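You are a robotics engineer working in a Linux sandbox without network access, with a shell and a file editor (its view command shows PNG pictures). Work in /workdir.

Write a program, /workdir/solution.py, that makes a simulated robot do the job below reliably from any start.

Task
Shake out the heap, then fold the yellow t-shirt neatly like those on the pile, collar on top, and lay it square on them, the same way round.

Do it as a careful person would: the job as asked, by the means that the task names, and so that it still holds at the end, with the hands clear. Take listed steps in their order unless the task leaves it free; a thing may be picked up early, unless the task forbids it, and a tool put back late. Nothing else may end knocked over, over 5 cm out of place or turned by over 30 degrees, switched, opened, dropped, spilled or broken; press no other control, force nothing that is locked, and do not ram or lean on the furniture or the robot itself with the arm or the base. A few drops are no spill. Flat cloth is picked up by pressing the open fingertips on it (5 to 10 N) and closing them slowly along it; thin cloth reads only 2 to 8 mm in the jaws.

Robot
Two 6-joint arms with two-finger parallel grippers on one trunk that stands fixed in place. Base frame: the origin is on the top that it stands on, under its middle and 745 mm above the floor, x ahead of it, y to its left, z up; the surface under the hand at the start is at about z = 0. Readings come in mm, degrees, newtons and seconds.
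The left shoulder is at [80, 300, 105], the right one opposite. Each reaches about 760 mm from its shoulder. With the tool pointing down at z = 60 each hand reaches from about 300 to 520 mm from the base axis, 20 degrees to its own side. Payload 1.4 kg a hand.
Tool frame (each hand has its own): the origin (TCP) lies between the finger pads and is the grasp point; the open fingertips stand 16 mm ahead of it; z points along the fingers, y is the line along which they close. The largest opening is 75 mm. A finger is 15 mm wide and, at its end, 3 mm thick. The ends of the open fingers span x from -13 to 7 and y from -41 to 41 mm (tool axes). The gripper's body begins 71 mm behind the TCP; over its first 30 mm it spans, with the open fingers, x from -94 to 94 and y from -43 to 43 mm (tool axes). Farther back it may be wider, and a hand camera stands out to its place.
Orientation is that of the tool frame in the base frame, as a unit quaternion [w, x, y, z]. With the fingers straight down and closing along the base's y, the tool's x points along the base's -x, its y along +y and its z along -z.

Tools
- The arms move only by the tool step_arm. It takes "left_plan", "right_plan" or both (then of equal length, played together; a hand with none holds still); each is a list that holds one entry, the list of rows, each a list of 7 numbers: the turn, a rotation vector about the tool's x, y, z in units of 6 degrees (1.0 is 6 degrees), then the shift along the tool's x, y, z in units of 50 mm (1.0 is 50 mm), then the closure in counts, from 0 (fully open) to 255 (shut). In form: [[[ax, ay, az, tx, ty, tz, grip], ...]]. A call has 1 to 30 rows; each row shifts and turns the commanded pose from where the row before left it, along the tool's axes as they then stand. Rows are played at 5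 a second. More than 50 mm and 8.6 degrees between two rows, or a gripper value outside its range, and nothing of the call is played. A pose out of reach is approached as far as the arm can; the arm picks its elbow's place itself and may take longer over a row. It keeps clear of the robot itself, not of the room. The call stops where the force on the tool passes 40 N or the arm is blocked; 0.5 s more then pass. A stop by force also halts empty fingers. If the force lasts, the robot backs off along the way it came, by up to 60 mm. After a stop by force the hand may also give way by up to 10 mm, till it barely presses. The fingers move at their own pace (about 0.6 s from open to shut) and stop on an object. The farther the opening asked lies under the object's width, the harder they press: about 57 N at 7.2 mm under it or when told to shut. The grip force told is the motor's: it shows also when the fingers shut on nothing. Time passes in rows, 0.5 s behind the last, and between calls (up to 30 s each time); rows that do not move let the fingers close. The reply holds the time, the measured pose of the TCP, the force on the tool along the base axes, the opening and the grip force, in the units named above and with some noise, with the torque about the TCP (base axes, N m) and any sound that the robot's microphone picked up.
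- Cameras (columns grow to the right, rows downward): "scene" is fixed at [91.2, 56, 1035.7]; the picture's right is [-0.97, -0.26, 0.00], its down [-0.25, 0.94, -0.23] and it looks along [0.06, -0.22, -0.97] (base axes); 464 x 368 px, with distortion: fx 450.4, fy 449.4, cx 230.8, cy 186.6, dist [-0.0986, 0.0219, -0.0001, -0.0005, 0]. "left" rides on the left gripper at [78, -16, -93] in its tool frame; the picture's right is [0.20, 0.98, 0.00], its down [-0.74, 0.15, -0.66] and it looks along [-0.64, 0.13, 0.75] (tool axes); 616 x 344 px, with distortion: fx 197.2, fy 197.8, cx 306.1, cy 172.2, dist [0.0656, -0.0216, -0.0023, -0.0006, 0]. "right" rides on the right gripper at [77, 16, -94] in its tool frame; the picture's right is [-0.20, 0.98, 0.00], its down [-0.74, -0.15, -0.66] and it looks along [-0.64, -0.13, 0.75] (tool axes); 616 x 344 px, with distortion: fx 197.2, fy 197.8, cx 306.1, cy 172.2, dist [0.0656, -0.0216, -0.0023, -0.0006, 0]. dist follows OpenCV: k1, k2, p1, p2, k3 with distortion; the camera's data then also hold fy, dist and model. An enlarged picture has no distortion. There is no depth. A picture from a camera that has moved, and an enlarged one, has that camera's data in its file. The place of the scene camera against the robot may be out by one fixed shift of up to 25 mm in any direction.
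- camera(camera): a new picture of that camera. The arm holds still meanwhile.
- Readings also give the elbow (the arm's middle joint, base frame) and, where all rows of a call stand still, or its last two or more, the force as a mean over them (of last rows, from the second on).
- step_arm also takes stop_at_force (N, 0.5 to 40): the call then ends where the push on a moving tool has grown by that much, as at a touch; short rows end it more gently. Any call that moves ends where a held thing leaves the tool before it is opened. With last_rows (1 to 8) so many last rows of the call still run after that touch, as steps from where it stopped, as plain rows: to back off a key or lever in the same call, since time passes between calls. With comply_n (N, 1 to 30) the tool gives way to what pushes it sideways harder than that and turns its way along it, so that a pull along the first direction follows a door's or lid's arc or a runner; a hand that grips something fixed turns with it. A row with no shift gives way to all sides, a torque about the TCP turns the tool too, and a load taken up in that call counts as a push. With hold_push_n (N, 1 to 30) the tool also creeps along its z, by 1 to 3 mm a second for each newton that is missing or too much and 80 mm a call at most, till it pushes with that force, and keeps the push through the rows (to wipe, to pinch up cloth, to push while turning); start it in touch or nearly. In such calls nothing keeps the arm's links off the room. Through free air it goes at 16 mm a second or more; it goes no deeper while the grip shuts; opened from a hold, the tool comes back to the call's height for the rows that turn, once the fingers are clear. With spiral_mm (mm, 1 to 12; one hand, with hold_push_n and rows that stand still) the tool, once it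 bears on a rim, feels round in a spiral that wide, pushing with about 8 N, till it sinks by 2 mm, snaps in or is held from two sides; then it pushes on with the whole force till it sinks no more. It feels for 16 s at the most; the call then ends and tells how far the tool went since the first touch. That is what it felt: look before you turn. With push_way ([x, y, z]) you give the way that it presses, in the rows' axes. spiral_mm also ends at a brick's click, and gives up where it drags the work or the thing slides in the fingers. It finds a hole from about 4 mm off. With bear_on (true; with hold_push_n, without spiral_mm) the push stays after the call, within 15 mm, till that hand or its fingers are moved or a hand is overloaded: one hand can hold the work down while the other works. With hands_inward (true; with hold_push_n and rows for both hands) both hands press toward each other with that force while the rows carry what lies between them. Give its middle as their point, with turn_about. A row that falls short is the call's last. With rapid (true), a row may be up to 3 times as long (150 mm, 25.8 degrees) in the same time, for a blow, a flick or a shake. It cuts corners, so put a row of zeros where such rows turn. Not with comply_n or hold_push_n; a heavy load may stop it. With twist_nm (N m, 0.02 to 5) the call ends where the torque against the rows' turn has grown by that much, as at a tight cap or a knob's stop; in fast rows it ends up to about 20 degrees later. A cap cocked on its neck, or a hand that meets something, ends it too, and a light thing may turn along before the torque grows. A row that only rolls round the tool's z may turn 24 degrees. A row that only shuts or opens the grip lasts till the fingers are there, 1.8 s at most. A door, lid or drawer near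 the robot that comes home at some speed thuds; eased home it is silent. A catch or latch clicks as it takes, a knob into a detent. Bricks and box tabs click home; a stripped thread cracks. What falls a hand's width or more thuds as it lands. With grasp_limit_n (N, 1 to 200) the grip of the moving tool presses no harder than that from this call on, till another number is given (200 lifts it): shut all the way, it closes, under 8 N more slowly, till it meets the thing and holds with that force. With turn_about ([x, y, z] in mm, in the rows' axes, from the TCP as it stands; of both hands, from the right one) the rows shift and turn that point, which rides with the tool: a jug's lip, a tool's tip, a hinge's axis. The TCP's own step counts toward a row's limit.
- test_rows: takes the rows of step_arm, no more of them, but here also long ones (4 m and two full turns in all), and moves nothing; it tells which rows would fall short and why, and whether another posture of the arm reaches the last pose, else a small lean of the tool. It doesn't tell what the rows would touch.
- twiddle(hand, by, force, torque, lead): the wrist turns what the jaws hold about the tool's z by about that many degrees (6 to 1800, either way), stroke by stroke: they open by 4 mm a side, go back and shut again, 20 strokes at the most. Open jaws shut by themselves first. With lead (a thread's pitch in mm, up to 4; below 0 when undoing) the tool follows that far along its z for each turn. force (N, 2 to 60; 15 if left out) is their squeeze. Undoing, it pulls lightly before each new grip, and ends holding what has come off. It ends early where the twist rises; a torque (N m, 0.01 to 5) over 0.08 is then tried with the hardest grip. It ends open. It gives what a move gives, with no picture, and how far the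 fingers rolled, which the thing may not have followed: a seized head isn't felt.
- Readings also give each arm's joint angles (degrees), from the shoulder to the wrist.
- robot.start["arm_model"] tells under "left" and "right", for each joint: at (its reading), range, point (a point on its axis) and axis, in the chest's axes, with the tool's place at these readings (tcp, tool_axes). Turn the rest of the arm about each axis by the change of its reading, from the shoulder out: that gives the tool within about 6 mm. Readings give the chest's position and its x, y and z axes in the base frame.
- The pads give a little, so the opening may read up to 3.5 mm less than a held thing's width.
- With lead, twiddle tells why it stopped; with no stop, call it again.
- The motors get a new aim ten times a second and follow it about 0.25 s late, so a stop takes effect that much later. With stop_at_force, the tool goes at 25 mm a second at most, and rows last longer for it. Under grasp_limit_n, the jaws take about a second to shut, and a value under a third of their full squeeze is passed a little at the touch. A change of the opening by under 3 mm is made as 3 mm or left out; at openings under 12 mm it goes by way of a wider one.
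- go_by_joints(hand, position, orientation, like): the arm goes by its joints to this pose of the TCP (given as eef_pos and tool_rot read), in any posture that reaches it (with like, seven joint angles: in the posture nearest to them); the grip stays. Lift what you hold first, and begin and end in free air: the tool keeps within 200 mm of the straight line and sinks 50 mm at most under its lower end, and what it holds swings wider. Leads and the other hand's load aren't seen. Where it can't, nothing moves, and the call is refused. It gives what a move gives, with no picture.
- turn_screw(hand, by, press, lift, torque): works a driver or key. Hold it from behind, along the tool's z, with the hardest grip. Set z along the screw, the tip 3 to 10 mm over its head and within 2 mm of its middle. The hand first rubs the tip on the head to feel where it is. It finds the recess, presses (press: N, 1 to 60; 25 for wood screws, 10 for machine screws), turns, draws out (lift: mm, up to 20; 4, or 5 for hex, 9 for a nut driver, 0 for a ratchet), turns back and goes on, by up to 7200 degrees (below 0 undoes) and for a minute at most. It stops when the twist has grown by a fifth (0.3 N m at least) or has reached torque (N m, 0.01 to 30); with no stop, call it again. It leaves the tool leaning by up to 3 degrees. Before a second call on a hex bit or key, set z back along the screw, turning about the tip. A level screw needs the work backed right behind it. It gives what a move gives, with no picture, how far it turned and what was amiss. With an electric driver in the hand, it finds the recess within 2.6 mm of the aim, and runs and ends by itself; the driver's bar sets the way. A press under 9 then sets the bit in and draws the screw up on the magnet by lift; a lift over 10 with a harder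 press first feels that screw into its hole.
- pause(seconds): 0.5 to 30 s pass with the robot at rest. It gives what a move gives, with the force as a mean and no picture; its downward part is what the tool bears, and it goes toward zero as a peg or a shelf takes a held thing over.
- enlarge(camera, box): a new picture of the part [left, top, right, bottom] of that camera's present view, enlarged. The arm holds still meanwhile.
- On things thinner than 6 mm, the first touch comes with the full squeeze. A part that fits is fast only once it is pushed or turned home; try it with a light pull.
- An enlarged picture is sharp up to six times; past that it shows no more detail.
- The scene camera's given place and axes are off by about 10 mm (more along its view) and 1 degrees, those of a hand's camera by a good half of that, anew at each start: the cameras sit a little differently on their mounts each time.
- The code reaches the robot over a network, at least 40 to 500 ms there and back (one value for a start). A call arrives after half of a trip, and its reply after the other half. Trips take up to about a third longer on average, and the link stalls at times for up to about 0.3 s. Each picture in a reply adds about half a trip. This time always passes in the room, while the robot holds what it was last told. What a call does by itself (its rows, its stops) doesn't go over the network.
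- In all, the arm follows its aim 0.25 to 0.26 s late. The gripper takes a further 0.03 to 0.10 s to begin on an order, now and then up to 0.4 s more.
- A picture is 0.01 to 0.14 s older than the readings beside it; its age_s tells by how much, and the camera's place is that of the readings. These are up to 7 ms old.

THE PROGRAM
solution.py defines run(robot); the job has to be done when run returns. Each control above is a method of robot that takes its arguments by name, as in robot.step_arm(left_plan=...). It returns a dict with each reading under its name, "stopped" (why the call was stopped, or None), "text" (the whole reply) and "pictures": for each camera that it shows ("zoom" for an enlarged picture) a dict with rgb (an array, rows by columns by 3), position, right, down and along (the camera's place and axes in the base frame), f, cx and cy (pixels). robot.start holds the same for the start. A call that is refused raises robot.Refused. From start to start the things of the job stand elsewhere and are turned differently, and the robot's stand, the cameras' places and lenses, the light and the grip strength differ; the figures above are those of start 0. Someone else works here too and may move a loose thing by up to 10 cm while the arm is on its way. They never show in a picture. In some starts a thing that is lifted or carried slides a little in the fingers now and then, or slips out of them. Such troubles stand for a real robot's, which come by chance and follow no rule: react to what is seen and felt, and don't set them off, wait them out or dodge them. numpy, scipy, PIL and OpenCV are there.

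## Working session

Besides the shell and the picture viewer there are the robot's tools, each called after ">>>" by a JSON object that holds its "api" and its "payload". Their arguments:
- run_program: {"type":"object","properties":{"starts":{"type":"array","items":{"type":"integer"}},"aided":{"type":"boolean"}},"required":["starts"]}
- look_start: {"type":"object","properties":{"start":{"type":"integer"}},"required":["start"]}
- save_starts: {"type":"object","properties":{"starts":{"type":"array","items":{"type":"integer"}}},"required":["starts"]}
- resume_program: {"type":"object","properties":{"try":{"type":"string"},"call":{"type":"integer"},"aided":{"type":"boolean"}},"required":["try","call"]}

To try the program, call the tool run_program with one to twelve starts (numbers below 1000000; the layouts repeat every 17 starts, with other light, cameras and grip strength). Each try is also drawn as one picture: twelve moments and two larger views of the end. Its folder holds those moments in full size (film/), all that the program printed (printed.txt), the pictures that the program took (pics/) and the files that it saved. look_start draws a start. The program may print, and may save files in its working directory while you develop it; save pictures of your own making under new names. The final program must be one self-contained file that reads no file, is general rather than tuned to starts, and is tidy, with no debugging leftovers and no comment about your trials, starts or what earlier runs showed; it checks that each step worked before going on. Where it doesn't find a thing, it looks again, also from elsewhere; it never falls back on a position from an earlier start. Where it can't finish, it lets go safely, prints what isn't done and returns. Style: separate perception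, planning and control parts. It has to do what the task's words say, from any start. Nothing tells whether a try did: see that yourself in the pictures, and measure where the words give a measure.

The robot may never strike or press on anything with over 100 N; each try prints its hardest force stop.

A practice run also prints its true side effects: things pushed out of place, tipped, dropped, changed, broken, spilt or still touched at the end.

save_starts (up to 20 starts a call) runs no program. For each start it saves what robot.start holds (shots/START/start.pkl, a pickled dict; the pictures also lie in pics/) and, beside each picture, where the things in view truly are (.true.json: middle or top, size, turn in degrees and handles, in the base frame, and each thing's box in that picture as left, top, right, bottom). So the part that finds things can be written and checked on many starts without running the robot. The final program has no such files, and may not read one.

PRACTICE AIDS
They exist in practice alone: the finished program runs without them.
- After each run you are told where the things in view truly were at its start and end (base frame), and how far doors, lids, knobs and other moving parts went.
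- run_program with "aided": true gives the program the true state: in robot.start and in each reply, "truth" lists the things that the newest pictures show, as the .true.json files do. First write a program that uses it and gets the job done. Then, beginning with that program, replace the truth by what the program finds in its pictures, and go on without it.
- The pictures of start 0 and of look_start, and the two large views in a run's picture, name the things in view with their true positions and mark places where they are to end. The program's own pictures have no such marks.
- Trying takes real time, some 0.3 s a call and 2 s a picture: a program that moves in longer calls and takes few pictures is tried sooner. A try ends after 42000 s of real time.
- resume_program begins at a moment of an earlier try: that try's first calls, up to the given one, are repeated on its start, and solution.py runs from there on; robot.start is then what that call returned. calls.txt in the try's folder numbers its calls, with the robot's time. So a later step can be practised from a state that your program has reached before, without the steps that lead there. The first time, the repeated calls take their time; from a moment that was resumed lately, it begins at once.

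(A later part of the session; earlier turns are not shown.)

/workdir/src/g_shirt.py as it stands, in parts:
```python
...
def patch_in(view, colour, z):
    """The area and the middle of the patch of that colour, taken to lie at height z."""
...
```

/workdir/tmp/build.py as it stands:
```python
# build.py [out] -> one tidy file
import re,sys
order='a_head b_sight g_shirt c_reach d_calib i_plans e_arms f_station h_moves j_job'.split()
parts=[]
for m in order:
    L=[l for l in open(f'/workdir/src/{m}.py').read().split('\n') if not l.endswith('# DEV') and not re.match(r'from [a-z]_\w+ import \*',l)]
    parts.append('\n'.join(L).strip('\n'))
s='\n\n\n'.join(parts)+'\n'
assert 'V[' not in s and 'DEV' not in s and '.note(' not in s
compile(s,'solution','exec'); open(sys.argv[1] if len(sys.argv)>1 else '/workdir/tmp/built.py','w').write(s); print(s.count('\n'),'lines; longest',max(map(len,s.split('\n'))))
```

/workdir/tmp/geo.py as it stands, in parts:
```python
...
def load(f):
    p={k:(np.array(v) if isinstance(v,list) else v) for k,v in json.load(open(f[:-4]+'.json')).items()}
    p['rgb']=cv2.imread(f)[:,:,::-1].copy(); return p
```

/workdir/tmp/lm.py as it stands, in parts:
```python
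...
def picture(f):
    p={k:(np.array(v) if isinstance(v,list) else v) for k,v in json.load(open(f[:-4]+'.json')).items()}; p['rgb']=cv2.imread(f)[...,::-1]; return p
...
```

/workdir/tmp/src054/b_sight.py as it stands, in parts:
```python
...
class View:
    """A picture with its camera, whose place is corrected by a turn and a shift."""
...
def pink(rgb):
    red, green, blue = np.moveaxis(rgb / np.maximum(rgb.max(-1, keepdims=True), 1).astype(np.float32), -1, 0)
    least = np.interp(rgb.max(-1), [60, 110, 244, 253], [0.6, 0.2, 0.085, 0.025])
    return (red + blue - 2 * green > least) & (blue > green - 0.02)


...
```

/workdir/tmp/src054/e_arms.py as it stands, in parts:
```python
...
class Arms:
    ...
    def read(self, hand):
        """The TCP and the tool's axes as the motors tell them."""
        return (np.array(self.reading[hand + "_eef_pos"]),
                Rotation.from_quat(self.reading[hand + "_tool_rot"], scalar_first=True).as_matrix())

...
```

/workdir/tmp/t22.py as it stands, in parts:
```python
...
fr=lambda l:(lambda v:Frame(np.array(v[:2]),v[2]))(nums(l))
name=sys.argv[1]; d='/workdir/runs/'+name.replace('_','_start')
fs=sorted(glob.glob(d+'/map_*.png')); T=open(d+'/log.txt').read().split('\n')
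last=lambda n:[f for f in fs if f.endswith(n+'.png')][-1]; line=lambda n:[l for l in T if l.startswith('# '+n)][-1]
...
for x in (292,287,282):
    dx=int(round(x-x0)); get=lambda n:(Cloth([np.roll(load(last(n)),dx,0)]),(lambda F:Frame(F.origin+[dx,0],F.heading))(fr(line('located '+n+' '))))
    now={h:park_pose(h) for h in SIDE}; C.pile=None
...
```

```bash
cd /workdir; cat src/g_shirt.py
```

```text
from b_sight import *
# =============================================================================
# Perception: the shirt's shape
# =============================================================================
# Points of a shirt are (u, v): u runs from the hem to the collar, v across from the middle.

LENGTH, HALF_WIDTH = 437.0, 159.0
HALF_OUTLINE = np.array([(0, HALF_WIDTH), (257, HALF_WIDTH), (255, 201), (333, 243), (392, 139), (426, 61), (LENGTH, 50),
                         (426, 28), (423, 0)])
FLOWER, CUFF, EDGE_HEIGHT = np.array([290.0, 0.0]), np.array([300.0, 240.0]), 3.0
SIDE_FOLD, HEM_FOLD, CROSS_FOLD, PILE_TOP = 85.0, 72.0, 210.0, 50.0
# Points near the hem's corner, on the flank and on the sleeve of one side, and on the collar's peak of the other.
SPREAD_MARKS, COLLAR_MARK = [(22, HALF_WIDTH - 27), (80, HALF_WIDTH - 21), (305, 190)], (416, -48)
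FOLDED_MIDDLE, FOLDED_SIZE = np.array([(CROSS_FOLD + LENGTH) / 2, 0.0]), np.array([LENGTH - CROSS_FOLD, 188.0])


class Frame:
    """A place and a heading on the table."""

    def __init__(self, point, heading, local=(0.0, 0.0)):
        self.origin, self.heading = point - turned(local, heading), float(heading)

    def place(self, points):
        return self.origin + turned(points, self.heading)

    def local(self, points):
        return turned(np.asarray(points) - self.origin, -self.heading)

    def way(self, local):
        return unit(turned(local, self.heading))


def fold_line(u):
    """The v of a side's fold: inside the pile's edge, and more so at the hem, since the cloth spreads when it is turned over."""
    return np.interp(u, [0, 280], [HEM_FOLD, SIDE_FOLD])


def pattern(sides=(), start=0.0, end=LENGTH, line=fold_line):
    """Points round a shirt whose `sides` (1, -1) are folded in, and of which u = `start` to `end` is left."""
    mask = np.zeros((500, 460), np.uint8)
    cv2.fillPoly(mask, [(np.vstack([HALF_OUTLINE, HALF_OUTLINE[::-1] * [1, -1]]) + [10, 250]).astype(np.int32)], 1)
    mask[:, :int(start) + 10] = mask[:, int(end) + 11:] = 0
    for side in sides:
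        mask[(np.arange(500)[:, None] - 250) * side > line(np.arange(460) - 10)] = 0
    return cv2.findContours(mask, cv2.RETR_EXTERNAL, cv2.CHAIN_APPROX_NONE)[0][0][::8, 0] - [10.0, 250.0]


STRIP, FOLDED = pattern((1, -1)), pattern((1, -1), CROSS_FOLD)
PILED = FOLDED_MIDDLE + 0.96 * (pattern((1, -1), CROSS_FOLD, line=lambda u: FOLDED_SIZE[1] / 2 + 0 * u) - FOLDED_MIDDLE)
SKIRT = pattern()[pattern()[:, 0] < 220]


def match(patch, points, guess, shift=80, turn=25, pivot=None):
    """The frame near `guess` that lays a pattern's points on the outline, and the share of them that lie on it."""
    middle = points.mean(0) if pivot is None else pivot
    steps = np.arange(-shift, shift + 1, 10.0)
    places = guess.place(middle) + np.stack(np.meshgrid(steps, steps), -1).reshape(-1, 2)
    trials = []
    for heading in guess.heading + np.arange(-turn, turn + 1, 5.0):
        laid = places[:, None] + turned(points - middle, heading)
        score = np.where(lookup(patch.seen, laid), np.exp(-(lookup(patch.inside, laid) / 12)**2), 0.5).mean(1)
        trials.append((score.max(), *places[score.argmax()], heading))

    def misses(values):
        cells = Frame(values[:2], values[2], middle).place(shown) - MAP_ORIGIN
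        return ndimage.map_coordinates(patch.inside, cells.T, float, order=1, mode="nearest")

    values = np.array(max(trials)[1:])
    shown = points[lookup(patch.seen, Frame(values[:2], values[2], middle).place(points))]
    if len(shown) < len(points) / 4:
        return guess, 0.0
    values = least_squares(misses, values, loss="cauchy", f_scale=6.0, x_scale=[3.0, 3.0, 1.0]).x
    return Frame(values[:2], wrap(values[2]), middle), float((abs(misses(values)) < 10).mean())


def hem_lines(cloth, frame, nearest, farthest):
    """At places along the edge that the frame takes for the hem, how much darker than its surroundings the cloth is at each depth."""
    edge = np.array([cloth.edge(frame.place([0, v]), frame.way([-1, 0]), 3.0, 25.0) for v in range(-130, 131, 10)])
    points = edge[:, None, None] + turned(np.stack(np.meshgrid(range(nearest - 4, farthest + 4), range(-4, 5, 2)), -1), frame.heading)
    green = cv2.GaussianBlur(cloth.rgb[..., 1].astype(np.float32), (0, 0), 0.8)
    shade = ndimage.map_coordinates(green, np.moveaxis(points - MAP_ORIGIN, -1, 0), order=1).mean(1)
    return np.minimum(shade[:, :-8], shade[:, 8:]) / np.maximum(shade[:, 4:-4], 1) - 1


def has_seam(cloth, frame):
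    return np.median(ndimage.maximum_filter1d(hem_lines(cloth, frame, 6, 28), 3, axis=1), 0).max() > 0.04


def hem_gapes(cloth, frame):
    """Whether the upper layer's hem lies so far behind the lower one's that a grip at the edge would miss it."""
    return np.median(hem_lines(cloth, frame, 32, 62)[7:-7].max(1)) > 0.055


def is_creased(cloth, frame):
    """Whether deep creases run over the lower half of a spread shirt, as when its two layers are shifted against each other."""
    points = frame.place(np.stack(np.meshgrid(range(10, 200), range(-145, 146)), -1)) - MAP_ORIGIN
    shade = np.log(ndimage.map_coordinates(cloth.rgb[..., 1], np.moveaxis(points, -1, 0), float, order=1) + 1)
    return (cv2.GaussianBlur(shade, (0, 0), 2.0) - cv2.GaussianBlur(shade, (0, 0), 8.0))[10:-10, 35:-10].std() > 0.047


def find_skirt(cloth, guess):
    """The frame of a shirt whose hem and lower flanks lie flat, or None."""
    found = [match(cloth, SKIRT, guess, 40, 10)]
    found += [match(cloth, SKIRT, Frame(cloth.centre, heading, SKIRT.mean(0)), 180, 45) for heading in range(0, 360, 90)]
    found = [(frame, fit) for frame, fit in found if fit > 0.7 and lookup(cloth.inside, frame.place(SKIRT.mean(0))) > 40]
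    return max(found, key=lambda one: one[1] + 0.35 * has_seam(cloth, one[0]))[0] if found else None


def without_fold(side):
    """The part of the outline that stays where it is when that side is folded in."""
    points = pattern([side])
    return points[points[:, 1] * side < fold_line(points[:, 0]) - 8]


def without_corner(points, side):
    return points[(points[:, 0] > 180) | (points[:, 1] * side < 0)]


def covers(cloth, frame, marks, side):
    """Whether the cloth lies on all these points of a shirt, as far as they are seen; their v counts towards that side."""
    points = frame.place(np.array(marks) * [1, side])
    return ((lookup(cloth.inside, points) > 0) | ~lookup(cloth.seen, points)).all()


def flat_edge(cloth, frame):
    """Points on the outline of the shirt's lower part, which lies flat, and the outward directions there."""
    outline = ndimage.gaussian_filter1d(cloth.outline, 2, axis=0, mode="wrap")
    (u, v), chosen = frame.local(outline).T, ndimage.minimum_filter1d(lookup(cloth.seen, outline), 20, mode="wrap")
    hem, flank = (abs(u) < 15) & (abs(v) < HALF_WIDTH - 15), (abs(abs(v) - HALF_WIDTH) < 12) & (u > 15) & (u < 160)
    chosen = np.flatnonzero(chosen & (hem | flank))[::6]
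    outward = turned(np.where(hem[:, None], [-1, 0], np.sign(v)[:, None] * [0, 1]), frame.heading)
    return at_height(outline[chosen], EDGE_HEIGHT), at_height(outward[chosen], 0.0)


def patch_in(view, colour, z):
    """The area and the middle of the patch of that colour, taken to lie at height z."""
    try:
        top = Cloth([TableMap([view], z)], colour)
    except Setback:
        return 0.0, None
    return top.area, top.centre


def folded_frame(top, guess=None):
    """The frame of a folded shirt that lies face up, by its outline and its print or a guess, and how well it fits."""
    if top.flower is not None:
        return match(top, PILED, Frame(top.flower, 0.0, FLOWER), 10, 180, FLOWER)
    if guess is None:
        raise Setback("the print of the folded shirt does not show")
    return match(top, PILED, Frame(top.centre, guess.heading, FOLDED_MIDDLE), 20, 30)


def margins(top, pile):
    """By how much a shirt reaches beyond the pile's fold, first flank, collar and second flank; slivers do not count."""
    core = pile.local(np.argwhere(top.inside >= min(10, top.inside.max())) + MAP_ORIGIN)
    low, high = np.percentile(core, [0.3, 99.7], axis=0) - FOLDED_MIDDLE
    return np.r_[-low, high] + 10 - np.tile(FOLDED_SIZE / 2, 2)


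def bulge(top, pile, side):
    """Where a flank of the shirt on the pile sticks out: the u of that place, the v of the flank's line, and by how much."""
    (u, v), marks = (pile.local(top.outline) * [1, side]).T, np.arange(CROSS_FOLD + 25, LENGTH - 15, 10.0)
    edge = np.array([v[abs(u - mark) <= 5].max(initial=0) for mark in marks])
    line = max(np.percentile(edge, 30), FOLDED_SIZE[1] / 2)
    return np.average(marks, weights=np.maximum(edge - line, 1e-3)**2), line, edge.max() - line
```

```bash
cd /workdir/tmp; python - <<'EOF'
s=open('t22.py').read()
s=s.replace("np.roll(load(last(n)),dx,0)","rl(load(last(n)),dx)").replace("name=sys.argv[1];","def rl(t,dx):\n    t.rgb=np.roll(t.rgb,dx,0); t.seen=np.roll(t.seen,dx,0); return t\nname=sys.argv[1];")
open('t22.py','w').write(s)
EOF
cd /workdir; python tmp/build.py /workdir/tmp/sol_055.py; cd tmp
(python drybuilt.py /workdir/tmp/sol_055.py 0 > d0.txt 2>&1 & python drybuilt.py /workdir/tmp/sol_055.py 3 > d3.txt 2>&1 & for n in 053_271 053_275 052_259 052_264; do python t22.py $n 2>&1 | tail -4 & done; wait); tail -5 d0.txt d3.txt
```

```text
2461 lines; longest 139
052_259 292 True [True, True] ((124, 9, 27, 27), [32, -4])
052_259 287 True [True, True] ((124, 9, 27, 27), [28, -8])
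052_259 282 True [True, True] ((124, 9, 27, 27), [28, -8])
053_271 292 True [True, True] ((124, 9, 27, 27), [28, -8])
053_271 287 True [True, True] ((124, 9, 27, 27), [28, -8])
053_271 282 True [True, True] ((131, 9, 27, 27), [24, -8])
052_264 292 True [True, True] ((124, 9, 27, 27), [24, -16])
052_264 287 True [True, True] ((124, 9, 27, 27), [24, -16])
052_264 282 True [True, True] ((124, 9, 27, 27), [20, -20])
053_275 292 True [True, True] ((131, 9, 27, 27), [24, -8])
053_275 287 True [True, True] ((124, 18, 18, -27.0), [28, -12])
053_275 282 True [True, True] ((131, 9, 27, 27), [20, -16])
tail: option used in invalid context -- 5
```

```bash
cd /workdir/tmp; tail -n 5 d0.txt; tail -n 5 d3.txt; cp sol_055.py ../solution.py; rm -rf src055; cp -r ../src src055; python -c "
L=[s for s in range(290,340) if s%17 in (3,4,6,7,9,10,14,16) and s not in (292,293,295)]
R=[s for s in range(290,340) if s%17 not in (3,4,6,7,9,10,14,16)]
print(L,R)"
```

```text
0 sim 418.4 cpu 185.7 The shirt lies folded on the pile. []
3 sim 376.0 cpu 167.1 The shirt lies folded on the pile. []
[296, 298, 299, 303, 305, 309, 310, 312, 313, 315, 316, 320, 322, 326, 327, 329, 330, 332, 333, 337, 339] [290, 291, 294, 297, 300, 301, 302, 304, 306, 307, 308, 311, 314, 317, 318, 319, 321, 323, 324, 325, 328, 331, 334, 335, 336, 338]
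```

>>> {"api": "run_program", "payload": {"starts": [290,291,294,296,297,298,299,303,305,309,310,312]}}

```text
start 290: the program ran to its end; ended at 411 s after 310 calls; force stops 0; side effects: none; picture: runs/055_start290/film.png
truly, at the start (base frame, mm): yellow t-shirt middle [217.0, -106.0, 28.0], its own corners (two of the hem, then the upper outer ends) [[277.0, -133.0, 2.0], [261.0, -42.0, 2.0], [234.0, -11.0, 1.0], [250.0, -194.0, 1.0]], the middle of its top edge [121.0, -72.0, 2.0], 21% lying open; folded pink t-shirt middle [385.0, -597.0, 39.0], turned 109.0 degrees; folded green t-shirt middle [376.0, -607.0, 18.0], turned 106.0 degrees; shirt board middle [382.0, -603.0, 4.0], turned 108.0 degrees
truly, at the end (base frame, mm): yellow t-shirt middle [402.0, -591.0, 68.0], its own corners (two of the hem, then the upper outer ends) [[313.0, -664.0, 51.0], [332.0, -574.0, 73.0], [389.0, -637.0, 67.0], [387.0, -562.0, 86.0]], the middle of its top edge [283.0, -591.0, 51.0], 25% lying open; folded pink t-shirt middle [384.0, -596.0, 39.0], turned 99.0 degrees; folded green t-shirt middle [372.0, -608.0, 18.0], turned 96.0 degrees; shirt board middle [379.0, -603.0, 4.0], turned 98.0 degrees
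The shirt lies folded on the pile.

start 291: the program ran to its end; ended at 440 s after 292 calls; force stops 0; side effects: none; picture: runs/055_start291/film.png
truly, at the start (base frame, mm): yellow t-shirt middle [227.0, -41.0, 28.0], its own corners (two of the hem, then the upper outer ends) [[288.0, -63.0, 2.0], [266.0, 26.0, 2.0], [237.0, 55.0, 1.0], [265.0, -126.0, 1.0]], the middle of its top edge [128.0, -13.0, 2.0], 21% lying open; folded pink t-shirt middle [316.0, -535.0, 39.0], turned 67.0 degrees; folded green t-shirt middle [307.0, -540.0, 18.0], turned 65.0 degrees; shirt board middle [310.0, -538.0, 4.0], turned 66.0 degrees
truly, at the end (base frame, mm): yellow t-shirt middle [319.0, -532.0, 67.0], its own corners (two of the hem, then the upper outer ends) [[233.0, -545.0, 65.0], [249.0, -473.0, 58.0], [273.0, -579.0, 70.0], [282.0, -475.0, 67.0]], the middle of its top edge [217.0, -477.0, 51.0], 25% lying open; folded pink t-shirt middle [297.0, -527.0, 39.0], turned 69.0 degrees; folded green t-shirt middle [286.0, -535.0, 18.0], turned 66.0 degrees; shirt board middle [289.0, -534.0, 4.0], turned 67.0 degrees
The shirt lies folded on the pile.

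start 294: the program ran to its end; ended at 493 s after 297 calls; force stops 0; side effects: none; picture: runs/055_start294/film.png
truly, at the start (base frame, mm): yellow t-shirt middle [187.0, 80.0, 28.0], its own corners (two of the hem, then the upper outer ends) [[245.0, 50.0, 2.0], [234.0, 142.0, 2.0], [209.0, 174.0, 1.0], [214.0, -9.0, 1.0]], the middle of its top edge [93.0, 120.0, 2.0], 21% lying open; folded pink t-shirt middle [309.0, -489.0, 39.0], turned 89.0 degrees; folded green t-shirt middle [299.0, -491.0, 18.0], turned 86.0 degrees; shirt board middle [303.0, -493.0, 4.0], turned 88.0 degrees
truly, at the end (base frame, mm): yellow t-shirt middle [313.0, -491.0, 65.0], its own corners (two of the hem, then the upper outer ends) [[219.0, -518.0, 55.0], [222.0, -419.0, 54.0], [241.0, -498.0, 69.0], [297.0, -459.0, 60.0]], the middle of its top edge [203.0, -478.0, 51.0], 26% lying open; folded pink t-shirt middle [301.0, -490.0, 39.0], turned 84.0 degrees; folded green t-shirt middle [291.0, -489.0, 18.0], turned 82.0 degrees; shirt board middle [295.0, -495.0, 4.0], turned 83.0 degrees
The shirt lies folded on the pile.

start 296: the program ran to its end; ended at 585 s after 400 calls; force stops 0; side effects: none; picture: runs/055_start296/film.png
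truly, at the start (base frame, mm): yellow t-shirt middle [325.0, 90.0, 28.0], its own corners (two of the hem, then the upper outer ends) [[260.0, 91.0, 2.0], [309.0, 14.0, 2.0], [346.0, -5.0, 1.0], [262.0, 158.0, 1.0]], the middle of its top edge [427.0, 94.0, 2.0], 21% lying open; folded pink t-shirt middle [172.0, 663.0, 39.0], turned -69.0 degrees; folded green t-shirt middle [181.0, 672.0, 18.0], turned -72.0 degrees; shirt board middle [175.0, 670.0, 4.0], turned -70.0 degrees
truly, at the end (base frame, mm): yellow t-shirt middle [154.0, 663.0, 63.0], its own corners (two of the hem, then the upper outer ends) [[230.0, 742.0, 55.0], [264.0, 638.0, 54.0], [167.0, 725.0, 58.0], [205.0, 640.0, 72.0]], the middle of its top edge [261.0, 695.0, 51.0], 27% lying open
The shirt lies folded on the pile.

start 297: the program ran to its end; ended at 409 s after 285 calls; force stops 0; side effects: none; picture: runs/055_start297/film.png
truly, at the start (base frame, mm): yellow t-shirt middle [252.0, 7.0, 28.0], its own corners (two of the hem, then the upper outer ends) [[316.0, -9.0, 2.0], [284.0, 78.0, 2.0], [253.0, 104.0, 1.0], [299.0, -74.0, 1.0]], the middle of its top edge [151.0, 25.0, 2.0], 21% lying open; folded pink t-shirt middle [380.0, -575.0, 39.0], turned 116.0 degrees; folded green t-shirt middle [373.0, -581.0, 18.0], turned 113.0 degrees; shirt board middle [377.0, -582.0, 4.0], turned 114.0 degrees
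truly, at the end (base frame, mm): yellow t-shirt middle [398.0, -576.0, 66.0], its own corners (two of the hem, then the upper outer ends) [[331.0, -632.0, 52.0], [305.0, -570.0, 53.0], [383.0, -653.0, 71.0], [331.0, -533.0, 71.0]], the middle of its top edge [289.0, -619.0, 51.0], 25% lying open; folded pink t-shirt middle [391.0, -571.0, 39.0], turned 103.0 degrees; folded green t-shirt middle [381.0, -584.0, 18.0], turned 101.0 degrees; shirt board middle [387.0, -578.0, 4.0], turned 102.0 degrees
The shirt lies folded on the pile.

start 298: the program ran to its end; ended at 552 s after 353 calls; force stops 0; side effects: none; picture: runs/055_start298/film.png
truly, at the start (base frame, mm): yellow t-shirt middle [258.0, 33.0, 28.0], its own corners (two of the hem, then the upper outer ends) [[205.0, 72.0, 2.0], [202.0, -20.0, 2.0], [222.0, -56.0, 1.0], [245.0, 126.0, 1.0]], the middle of its top edge [345.0, -20.0, 2.0], 21% lying open
truly, at the end (base frame, mm): yellow t-shirt middle [44.0, 584.0, 64.0], its own corners (two of the hem, then the upper outer ends) [[145.0, 596.0, 55.0], [129.0, 518.0, 55.0], [87.0, 627.0, 69.0], [91.0, 522.0, 68.0]], the middle of its top edge [148.0, 568.0, 51.0], 26% lying open
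The shirt lies folded on the pile.

start 299: the program ran to its end; ended at 12 s after 12 calls; force stops 0; side effects: none; picture: runs/055_start299/film.png
truly, at the start (base frame, mm): yellow t-shirt middle [233.0, 32.0, 28.0], its own corners (two of the hem, then the upper outer ends) [[170.0, 49.0, 2.0], [199.0, -38.0, 2.0], [230.0, -65.0, 1.0], [188.0, 114.0, 1.0]], the middle of its top edge [333.0, 12.0, 2.0], 20% lying open; shirt board middle [101.0, 608.0, 4.0], turned -93.0 degrees
truly, at the end (base frame, mm): yellow t-shirt middle [233.0, 32.0, 28.0], its own corners (two of the hem, then the upper outer ends) [[170.0, 49.0, 2.0], [199.0, -38.0, 2.0], [230.0, -65.0, 1.0], [188.0, 114.0, 1.0]], the middle of its top edge [333.0, 12.0, 2.0], 20% lying open
Not done: the pile is nowhere to be seen.

start 303: the program ran to its end; ended at 559 s after 376 calls; force stops 0; side effects: none; picture: runs/055_start303/film.png
truly, at the start (base frame, mm): yellow t-shirt middle [235.0, 43.0, 28.0], its own corners (two of the hem, then the upper outer ends) [[171.0, 58.0, 2.0], [203.0, -28.0, 2.0], [235.0, -54.0, 1.0], [187.0, 123.0, 1.0]], the middle of its top edge [336.0, 26.0, 2.0], 20% lying open; folded pink t-shirt middle [68.0, 576.0, 39.0], turned -90.0 degrees; folded green t-shirt middle [78.0, 579.0, 18.0], turned -93.0 degrees
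truly, at the end (base frame, mm): yellow t-shirt middle [60.0, 580.0, 66.0], its own corners (two of the hem, then the upper outer ends) [[137.0, 613.0, 62.0], [136.0, 523.0, 52.0], [94.0, 633.0, 67.0], [156.0, 565.0, 51.0]], the middle of its top edge [169.0, 560.0, 51.0], 26% lying open
The shirt lies folded on the pile.

start 305: the program ran to its end; ended at 597 s after 352 calls; force stops 0; side effects: none; picture: runs/055_start305/film.png
truly, at the start (base frame, mm): yellow t-shirt middle [342.0, 52.0, 28.0], its own corners (two of the hem, then the upper outer ends) [[277.0, 62.0, 2.0], [316.0, -21.0, 2.0], [350.0, -44.0, 1.0], [288.0, 128.0, 1.0]], the middle of its top edge [443.0, 44.0, 2.0], 20% lying open; folded pink t-shirt middle [149.0, 578.0, 39.0], turned -96.0 degrees; folded green t-shirt middle [159.0, 575.0, 18.0], turned -98.0 degrees; shirt board middle [154.0, 582.0, 4.0], turned -97.0 degrees
truly, at the end (base frame, mm): yellow t-shirt middle [142.0, 583.0, 63.0], its own corners (two of the hem, then the upper outer ends) [[247.0, 625.0, 54.0], [235.0, 525.0, 56.0], [196.0, 634.0, 68.0], [204.0, 541.0, 63.0]], the middle of its top edge [250.0, 586.0, 51.0], 28% lying open; folded pink t-shirt middle [149.0, 579.0, 39.0], turned -93.0 degrees; folded green t-shirt middle [159.0, 580.0, 18.0], turned -96.0 degrees
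The shirt lies folded on the pile.

start 309: the program ran to its end; ended at 467 s after 330 calls; force stops 0; side effects: none; picture: runs/055_start309/film.png
truly, at the start (base frame, mm): yellow t-shirt middle [270.0, 39.0, 28.0], its own corners (two of the hem, then the upper outer ends) [[205.0, 37.0, 2.0], [259.0, -38.0, 2.0], [296.0, -54.0, 1.0], [203.0, 104.0, 1.0]], the middle of its top edge [372.0, 50.0, 2.0], 20% lying open; shirt board middle [100.0, 540.0, 4.0], turned -93.0 degrees
truly, at the end (base frame, mm): yellow t-shirt middle [81.0, 526.0, 63.0], its own corners (two of the hem, then the upper outer ends) [[170.0, 566.0, 56.0], [185.0, 455.0, 60.0], [109.0, 591.0, 61.0], [141.0, 478.0, 66.0]], the middle of its top edge [188.0, 520.0, 51.0], 26% lying open
The shirt lies folded on the pile.

start 310: the program ran to its end; ended at 495 s after 332 calls; force stops 0; side effects: none; picture: runs/055_start310/film.png
truly, at the start (base frame, mm): yellow t-shirt middle [233.0, 14.0, 28.0], its own corners (two of the hem, then the upper outer ends) [[169.0, 4.0, 2.0], [231.0, -64.0, 2.0], [270.0, -76.0, 1.0], [159.0, 70.0, 1.0]], the middle of its top edge [333.0, 36.0, 2.0], 21% lying open; folded pink t-shirt middle [76.0, 579.0, 39.0], turned -92.0 degrees; folded green t-shirt middle [86.0, 580.0, 18.0], turned -95.0 degrees; shirt board middle [81.0, 583.0, 4.0], turned -93.0 degrees
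truly, at the end (base frame, mm): yellow t-shirt middle [69.0, 577.0, 61.0], its own corners (two of the hem, then the upper outer ends) [[178.0, 629.0, 61.0], [171.0, 507.0, 57.0], [100.0, 625.0, 59.0], [115.0, 522.0, 63.0]], the middle of its top edge [174.0, 598.0, 56.0], 27% lying open
The shirt lies folded on the pile.

start 312: the program ran to its end; ended at 448 s after 312 calls; force stops 0; side effects: none; picture: runs/055_start312/film.png
truly, at the start (base frame, mm): yellow t-shirt middle [320.0, 35.0, 28.0], its own corners (two of the hem, then the upper outer ends) [[264.0, 70.0, 2.0], [267.0, -22.0, 2.0], [288.0, -57.0, 1.0], [301.0, 126.0, 1.0]], the middle of its top edge [410.0, -14.0, 2.0], 20% lying open; folded pink t-shirt middle [183.0, 564.0, 39.0], turned -59.0 degrees; folded green t-shirt middle [188.0, 569.0, 18.0], turned -61.0 degrees; shirt board middle [185.0, 571.0, 4.0], turned -60.0 degrees
truly, at the end (base frame, mm): yellow t-shirt middle [177.0, 555.0, 68.0], its own corners (two of the hem, then the upper outer ends) [[229.0, 631.0, 74.0], [265.0, 543.0, 53.0], [185.0, 629.0, 80.0], [240.0, 527.0, 77.0]], the middle of its top edge [272.0, 586.0, 52.0], 25% lying open; folded pink t-shirt middle [183.0, 566.0, 39.0], turned -71.0 degrees; folded green t-shirt middle [191.0, 576.0, 18.0], turned -73.0 degrees; shirt board middle [185.0, 574.0, 4.0], turned -72.0 degrees
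The shirt lies folded on the pile.
```

```bash
cd /workdir; ls runs/055_start299/pics; cat runs/055_start299/calls.txt | cut -c1-150; cat src/f_station.py
```

```text
000_left.json
000_left.png
000_right.json
000_right.png
000_scene.json
000_scene.png
004_left.json
004_left.png
005_right.json
005_right.png
008_left.json
008_left.png
009_right.json
009_right.png
011_left.json
011_left.png
012_right.json
012_right.png
1 3.0 s step_arm
2 3.8 s go_by_joints
3 4.6 s go_by_joints
4 4.7 s camera
5 5.2 s camera
6 6.7 s step_arm
7 6.8 s camera
8 7.3 s camera
9 9.5 s step_arm
10 9.7 s camera
11 10.1 s camera
12 12.2 s step_arm
from d_calib import *
from e_arms import *
from i_plans import *
# =============================================================================
# Control: looking and calibrating
# =============================================================================

GLANCES = ((380, 320, 90, 40), (360, 310, 105, 45), (380, 280, 45, 20))
SPOTS = ((385, 250, None), (370, 250, -90), (460, 240, 0), (470, 180, None), (430, 110, 80), (480, -40, -40),
         (320, -130, 30), (270, 30, -20), (380, 20, -90))


class Station:
    """The robot's senses and its basic moves."""

    def __init__(self, robot):
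        self.robot = robot
        self.arms = Arms(robot)
        self.cell = self.arms.cell
        self.calibration = Calibration(View(robot.start["pictures"]["scene"]))

    def travel(self, targets, height=130.0, opening=None):
        """Brings empty hands to new poses over the top of what lies on the table."""
        for more in (0.0, 60.0):
            legs = self.cell.route(self.arms.now, targets, height + more)
            if legs is None:
                break
            with contextlib.suppress(Bumped):
                return self.arms.follow(legs, opening)
        raise NoWay(f"no clear path for the {' and '.join(targets)} hand")

    def rise(self, hands, height=60.0):
        """Moves the hands straight up, or down if the height is below 0, as far as there is room."""
        for share in (1.0, 0.6, 0.3):
            with contextlib.suppress(NoWay):
                return self.arms.move({hand: [self.arms.now[hand] + share * height * UP] for hand in hands}, pace=20.0)

    def park(self, hands=tuple(SIDE)):
        away = {hand: park_pose(hand) for hand in hands if abs(self.arms.now[hand] - park_pose(hand)).max() > 25}
        if away:
            self.travel(away)

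    def stand_clear(self, hand):
        """Takes both hands away from the pile while it stands before this one."""
        self.travel({hand: pose([300, 480 * SIDE[hand]], 170, 40 * SIDE[hand], 20), OTHER[hand]: park_pose(OTHER[hand])}, 170)

    def withdraw(self):
        self.travel({hand: park_pose(hand) + 100 * (side == self.cell.open_side) * UP for hand, side in SIDE.items()}, 170,
                    dict.fromkeys(SIDE, OPEN))

    def other_arm(self, hand):
        return self.cell.obstacle(OTHER[hand], self.arms.now[OTHER[hand]])

    def picture(self, camera):
        return self.robot.camera(camera=camera)["pictures"][camera]

    def scene(self):
        return self.calibration.scene_view(self.picture("scene"))

    def zoom(self, scene, middle, scale):
        half = scene.size / scale / 2
        middle = np.clip(middle, half, scene.size - half)
        box = [int(round(v)) for v in (*(middle - half), *(middle + half))]
        return self.calibration.scene_view(self.robot.enlarge(camera="scene", box=box)["pictures"]["zoom"])

    def hand_view(self, hand):
        return self.calibration.hand_view(self.picture(hand), hand, self.arms.read(hand), self.arms.gap(hand))

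    def view_from_above(self, hand, point, radius=PILE_RADIUS):
        for target in viewing_poses(self.cell, hand, point, radius, self.other_arm(hand)):
            with contextlib.suppress(NoWay):
                self.travel({hand: target}, 190, {hand: SHUT})
                return self.hand_view(hand)
        raise NoWay("the hand's camera cannot get over what it should see")

    def scene_map(self, colour, z, scale=3.2):
        """The level z, from the scene picture and enlarged tiles of the shirt of that colour."""
        scene = self.scene()
        pixels = scene.pixels(at_height(Cloth([TableMap([scene], z)], colour).outline, z))
        low, high = np.maximum(pixels.min(0) - 6, 0), np.minimum(pixels.max(0) + 6, scene.size)
        counts = np.ceil((high - low) / (scene.size / scale - 3)).astype(int)
        tiles = [self.zoom(scene, low + (high - low) * (np.array(tile) + 0.5) / counts, scale) for tile in np.ndindex(*counts)]
        return TableMap([scene, *tiles], z)

    def look(self, z=4.0):
        """The yellow shirt on the table; a hand's camera shows what the scene camera's view cuts off."""
        self.park()
        maps = [self.scene_map(yellow, z)]
        cloth = Cloth(maps)
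        for _ in range(2):
            cut = cloth.outline[largest_patch(~lookup(cloth.seen, cloth.outline))]
            if len(cut) < 25:
                break
            point = cut.mean(0) + 30 * unit(cut.mean(0) - cloth.centre)
            hand = "left" if point[1] + 100 * self.cell.open_side > 0 else "right"
            with contextlib.suppress(NoWay):
                maps.append(TableMap([self.view_from_above(hand, point, 70.0)], z))
                cloth = Cloth(maps)
                self.park()
        return cloth

    def look_at_pile(self, hand, place, colour, z):
        """The top shirt of the pile near a place; that hand's camera shows what the scene camera cannot."""
        maps, rim = [], place + PILE_RADIUS * direction(np.arange(0, 360, 30)).T
        if abs(place[1]) < 380:
            with contextlib.suppress(Setback):
                self.stand_clear(hand)
                maps.append(self.scene_map(colour, z))
        if not maps or not lookup(maps[0].seen, rim).all():
            maps.append(TableMap([self.view_from_above(hand, place)], z))
        return Cloth(maps, colour)

    def spot_pile(self):
        """Glances to both sides with the hand cameras; gives the hand on the pile's side and about where the pile is."""
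        for x, y, spin, way in GLANCES:
            self.travel({hand: np.array([x, y * side, 150, spin * side, *(60 * direction(way * side))])
                         for hand, side in SIDE.items()})
            found = {hand: patch_in(View(self.picture(hand)), pink, PILE_TOP + 20) for hand in SIDE}
            self.robot.note('spotted', found)  # DEV
            hand = max(found, key=lambda hand: found[hand][0])
            if found[hand][0] > 3000:
                way = found[hand][1] - foot(hand)
                return hand, foot(hand) + np.clip(np.linalg.norm(way), 300, 400) * unit(way)
        raise Setback("the pile is nowhere to be seen")

    def touch_table(self, hand):
        """Lowers the shut fingers until they meet the table."""
        above = self.arms.now[hand] - (tips_of(self.arms.now[hand])[2] - 34) * UP
        if self.arms.now[hand][2] > above[2] + 10:
            self.arms.move({hand: [above]}, pace=20.0, firm=[0])
        self.arms.play({hand: above - np.linspace(0, tips_of(above)[2] + 16, 12)[:, None] * UP}, stop_at_force=6)
        tcp, axes = self.arms.read(hand)
        if self.arms.reading["stopped"] and tcp[2] + FINGERTIP * axes[2, 2] < 30:
            self.calibration.add_touch(hand, (tcp, axes))

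    def sight_fingertips(self, hand, scene):
        tool, tip = self.arms.read(hand), tips_of(self.arms.now[hand])
        if scene.shows(tip, 4):
            zoom = self.zoom(scene, scene.pixels(tip), 4.5)
            pixel = find_fingertips(zoom, *tool)
            if pixel is not None:
                self.calibration.add_sighting(hand, tool, zoom.rays(pixel)[0])

    def calibrate(self, pile):
        """Shows the fingertips to the scene camera and touches the table with them, clear of shirt and pile."""
        self.park()
        scene = self.scene()
        cloth = Cloth([TableMap([scene])])
        for hand, side in SIDE.items():
            for x, y, way in SPOTS:
                spot = np.array([x, y * side])
                bare = lookup(cloth.inside, spot) < -85
                tip = np.array([*spot, (36.0 if way is None else 70.0) if bare else 150.0])
                if way is None:
                    target = on_tips(pose(spot, tip[2], bearing(spot - foot(hand)), 6.0)) if bare else None
                else:
                    target = showing_pose(self.cell, hand, tip, way * side, scene.position, self.other_arm(hand))
                if target is None:
                    continue
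                balls = self.cell.obstacle(hand, target)[0]
                over = np.maximum(lookup(cloth.inside, balls) + 30, PILE_RADIUS - np.linalg.norm(balls[:, :2] - pile, axis=1))
                if bare and ((balls[:, 2] - BALL_RADII < 100) & (over + BALL_RADII > 0))[:-1].any():
                    bare, target = False, target + (150.0 - tip[2]) * UP
                with contextlib.suppress(Setback):
                    self.travel({hand: target}, opening={hand: SHUT})
                    if way is not None:
                        self.sight_fingertips(hand, scene)
                    if bare:
                        self.touch_table(hand)
            self.park([hand])
        self.calibration.fit()
        self.arms.set_offsets(self.calibration.offsets)

    def survey(self, cloth, frame, count):
        """Betters the calibration by looking at the shirt's flat edge with the hands' cameras."""
        points, outward = flat_edge(cloth, frame)
        if len(points) < 25:
            return
        shots = {hand: [] for hand in SIDE}
        for hand in SIDE:
            for target in survey_poses(self.cell, hand, self.arms.now, points, outward, count):
                with contextlib.suppress(NoWay):
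                    self.travel({hand: target}, 90, {hand: OPEN})
                    shots[hand].append((self.arms.read(hand), self.picture(hand)))
            self.park([hand])
        self.calibration.add_survey(shots, points, outward)
        self.arms.set_offsets(self.calibration.offsets)
        self.robot.keep('state', self.cell.offsets, self.calibration.values)  # DEV
        self.robot.note('survey', [len(e) for e in self.calibration.evidence.values()], self.calibration.values * Calibration.SPREAD)  # DEV
```

```bash
cd /workdir/tmp; cat t7.py; timeout 100 python t7.py 055 2>&1 | tail -20
```

```text
# t7.py RUNS : tops from the pictures of a tidy build (uncalibrated cameras, pink before and yellow after from the same camera)
from lm import *
import os
def looks(d):
    G=[]
    for f in sorted(glob.glob(d+'/pics/*.png'),key=lambda f:int(os.path.basename(f).split('_')[0])):
        n,k=os.path.basename(f)[:-4].split('_'); n=int(n)
        if k=='scene' or not G or (k!='zoom' and (G[-1]['hand'] or len(G[-1]['scene'])<2 or n-G[-1]['n']>5)): G.append(dict(scene=[],hand=[],n=n))
        G[-1]['scene' if k in('scene','zoom') else 'hand'].append(f); G[-1]['n']=n
    return [g for g in G if len(g['scene'])>1 or g['hand']]
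def mp(g,key,z): return TableMap([View(picture(f)) for f in g[key]],z)
def cut(t,F,sc,u=(475,170),w=135):
    U,W=np.meshgrid(np.arange(*u,-1/sc),np.arange(w,-w,-1/sc),indexing='ij')
    P=(F.place(np.stack([U,W],-1))-MAP_ORIGIN).astype(np.float32); return cv2.remap(t.rgb[...,::-1].copy(),P[...,1],P[...,0],cv2.INTER_CUBIC)
if __name__=='__main__':
  sc=1.3; ims=[]; homes=[]
  for run in sys.argv[1].split(','):
   for d in sorted(glob.glob(f'/workdir/runs/{run}_start*'),key=lambda r:(side_of(int(r.split('start')[-1])),int(r.split('start')[-1]))):
    s=int(d.split('start')[-1]); A=looks(d); G=[g for g in A if g['scene']]
    k=len(G)-1
    while patch_in(View(picture(G[k]['scene'][0])),pink,44.)[0]<14000: k-=1
    after=[g for g in G[k+1:]]; same=[i for i in range(len(after)-1) if after[i+1]['n']-after[i]['n']<9]; g=after[same[0]+1] if same else after[0]
    key='scene'; p=Cloth([mp(G[k],key,44.)],pink); t=mp(g,key,66.); y=Cloth([t])
    if (not lookup(p.seen,p.outline).mean()>.97 or not lookup(y.seen,y.outline).mean()>.97) and G[k]['hand'] and g['hand']:
        key='hand'; p=Cloth([mp(G[k],key,44.)],pink); t=mp(g,key,66.); y=Cloth([t])
    F,fit=folded_frame(p); o=F.local(y.outline); lo,hi=o.min(0),o.max(0); q=F.local(p.outline); pl,ph=q.min(0),q.max(0)
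    im=cut(t,F,sc); px=lambda q:(int((135-q[1])*sc),int((475-q[0])*sc)); cv2.rectangle(im,px((438,94.5)),px((209,-94.5)),(0,0,255),1)
    cv2.putText(im,f'{run} {s} {"LR"[side_of(s)<0]} {hi[0]-lo[0]:.0f}x{hi[1]-lo[1]:.0f} {key} tucks {same[0] if same else "?"}',(3,13),0,.5,(0,0,0),1); ims.append(im)
    print(run,s,'LR'[side_of(s)<0],key,'fold %3.0f collar %3.0f right %3.0f left %3.0f'%(209-lo[0],hi[0]-438,-lo[1]-94.5,hi[1]-94.5),'size',(hi-lo).round(),'pink',(ph-pl).round(),round(fit,2))
    h=cv2.imread(A[-1]['hand'][-1]); cv2.putText(h,str(s),(3,18),0,.6,(0,0,255),2); homes.append(h)
  for L,n,name in ((ims,6,'a'),(homes,3,'c')):
    while len(L)%n: L.append(L[0]*0)
    cv2.imwrite(name+'.png',np.vstack([np.hstack(L[i:i+n]) for i in range(0,len(L),n)]))
055 290 R scene fold  14 collar  -4 right  -8 left  -5 size [239. 176.] pink [223. 187.] 0.99
055 291 R scene fold  10 collar -11 right  -5 left  -7 size [228. 177.] pink [220. 181.] 0.97
055 294 R scene fold   6 collar   1 right   6 left   4 size [236. 200.] pink [225. 194.] 1.0
055 297 R scene fold   3 collar  13 right -16 left   8 size [245. 181.] pink [224. 187.] 1.0
055 296 L scene fold   7 collar  -0 right   2 left   9 size [236. 201.] pink [230. 186.] 0.97
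055 298 L scene fold  -2 collar  -2 right -11 left  10 size [224. 188.] pink [224. 182.] 1.0
Traceback (most recent call last):
  File "/workdir/tmp/t7.py", line 21, in <module>
    while patch_in(View(picture(G[k]['scene'][0])),pink,44.)[0]<14000: k-=1
                                ~^^^
IndexError: list index out of range
```

```bash
cd /workdir/tmp; sed -i 's/^    k=len(G)-1$/    k=len(G)-1\n    if k<1: continue/' t7.py; (timeout 100 python t7.py 055 2>&1 | tail -20) & cd /workdir/tmp; python - <<'EOF'
from lm import *
d='/workdir/runs/055_start299/pics/'
ims=[]
for n in ('004_left','008_left','011_left'):
    p=picture(d+n+'.png'); im=cv2.imread(d+n+'.png'); m=pink(cv2.GaussianBlur(np.ascontiguousarray(p['rgb']),(0,0),1.)); im2=im.copy(); im2[m]=(0,0,255); ims.append(np.hstack([im,im2]))
    print(n,patch_in(View(p),pink,70.))
cv2.imwrite('b.png',np.vstack(ims))
EOF
wait
```

```text
004_left (2892.0, array([105.1, 536. ]))
008_left (0.0, None)
011_left (0.0, None)
055 290 R scene fold  14 collar  -4 right  -8 left  -5 size [239. 176.] pink [223. 187.] 0.99
055 291 R scene fold  10 collar -11 right  -5 left  -7 size [228. 177.] pink [220. 181.] 0.97
055 294 R scene fold   6 collar   1 right   6 left   4 size [236. 200.] pink [225. 194.] 1.0
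055 297 R scene fold   3 collar  13 right -16 left   8 size [245. 181.] pink [224. 187.] 1.0
055 296 L scene fold   7 collar  -0 right   2 left   9 size [236. 201.] pink [230. 186.] 0.97
055 298 L scene fold  -2 collar  -2 right -11 left  10 size [224. 188.] pink [224. 182.] 1.0
055 303 L scene fold  -3 collar   1 right   6 left   6 size [227. 201.] pink [222. 182.] 1.0
055 305 L scene fold  -0 collar   0 right   7 left  15 size [229. 211.] pink [226. 186.] 1.0
055 309 L scene fold   4 collar   1 right  14 left -10 size [234. 193.] pink [225. 183.] 1.0
055 310 L scene fold  -3 collar   0 right  15 left   9 size [226. 213.] pink [221. 181.] 1.0
055 312 L scene fold  -2 collar  -7 right   3 left  -3 size [220. 189.] pink [223. 186.] 0.99
```

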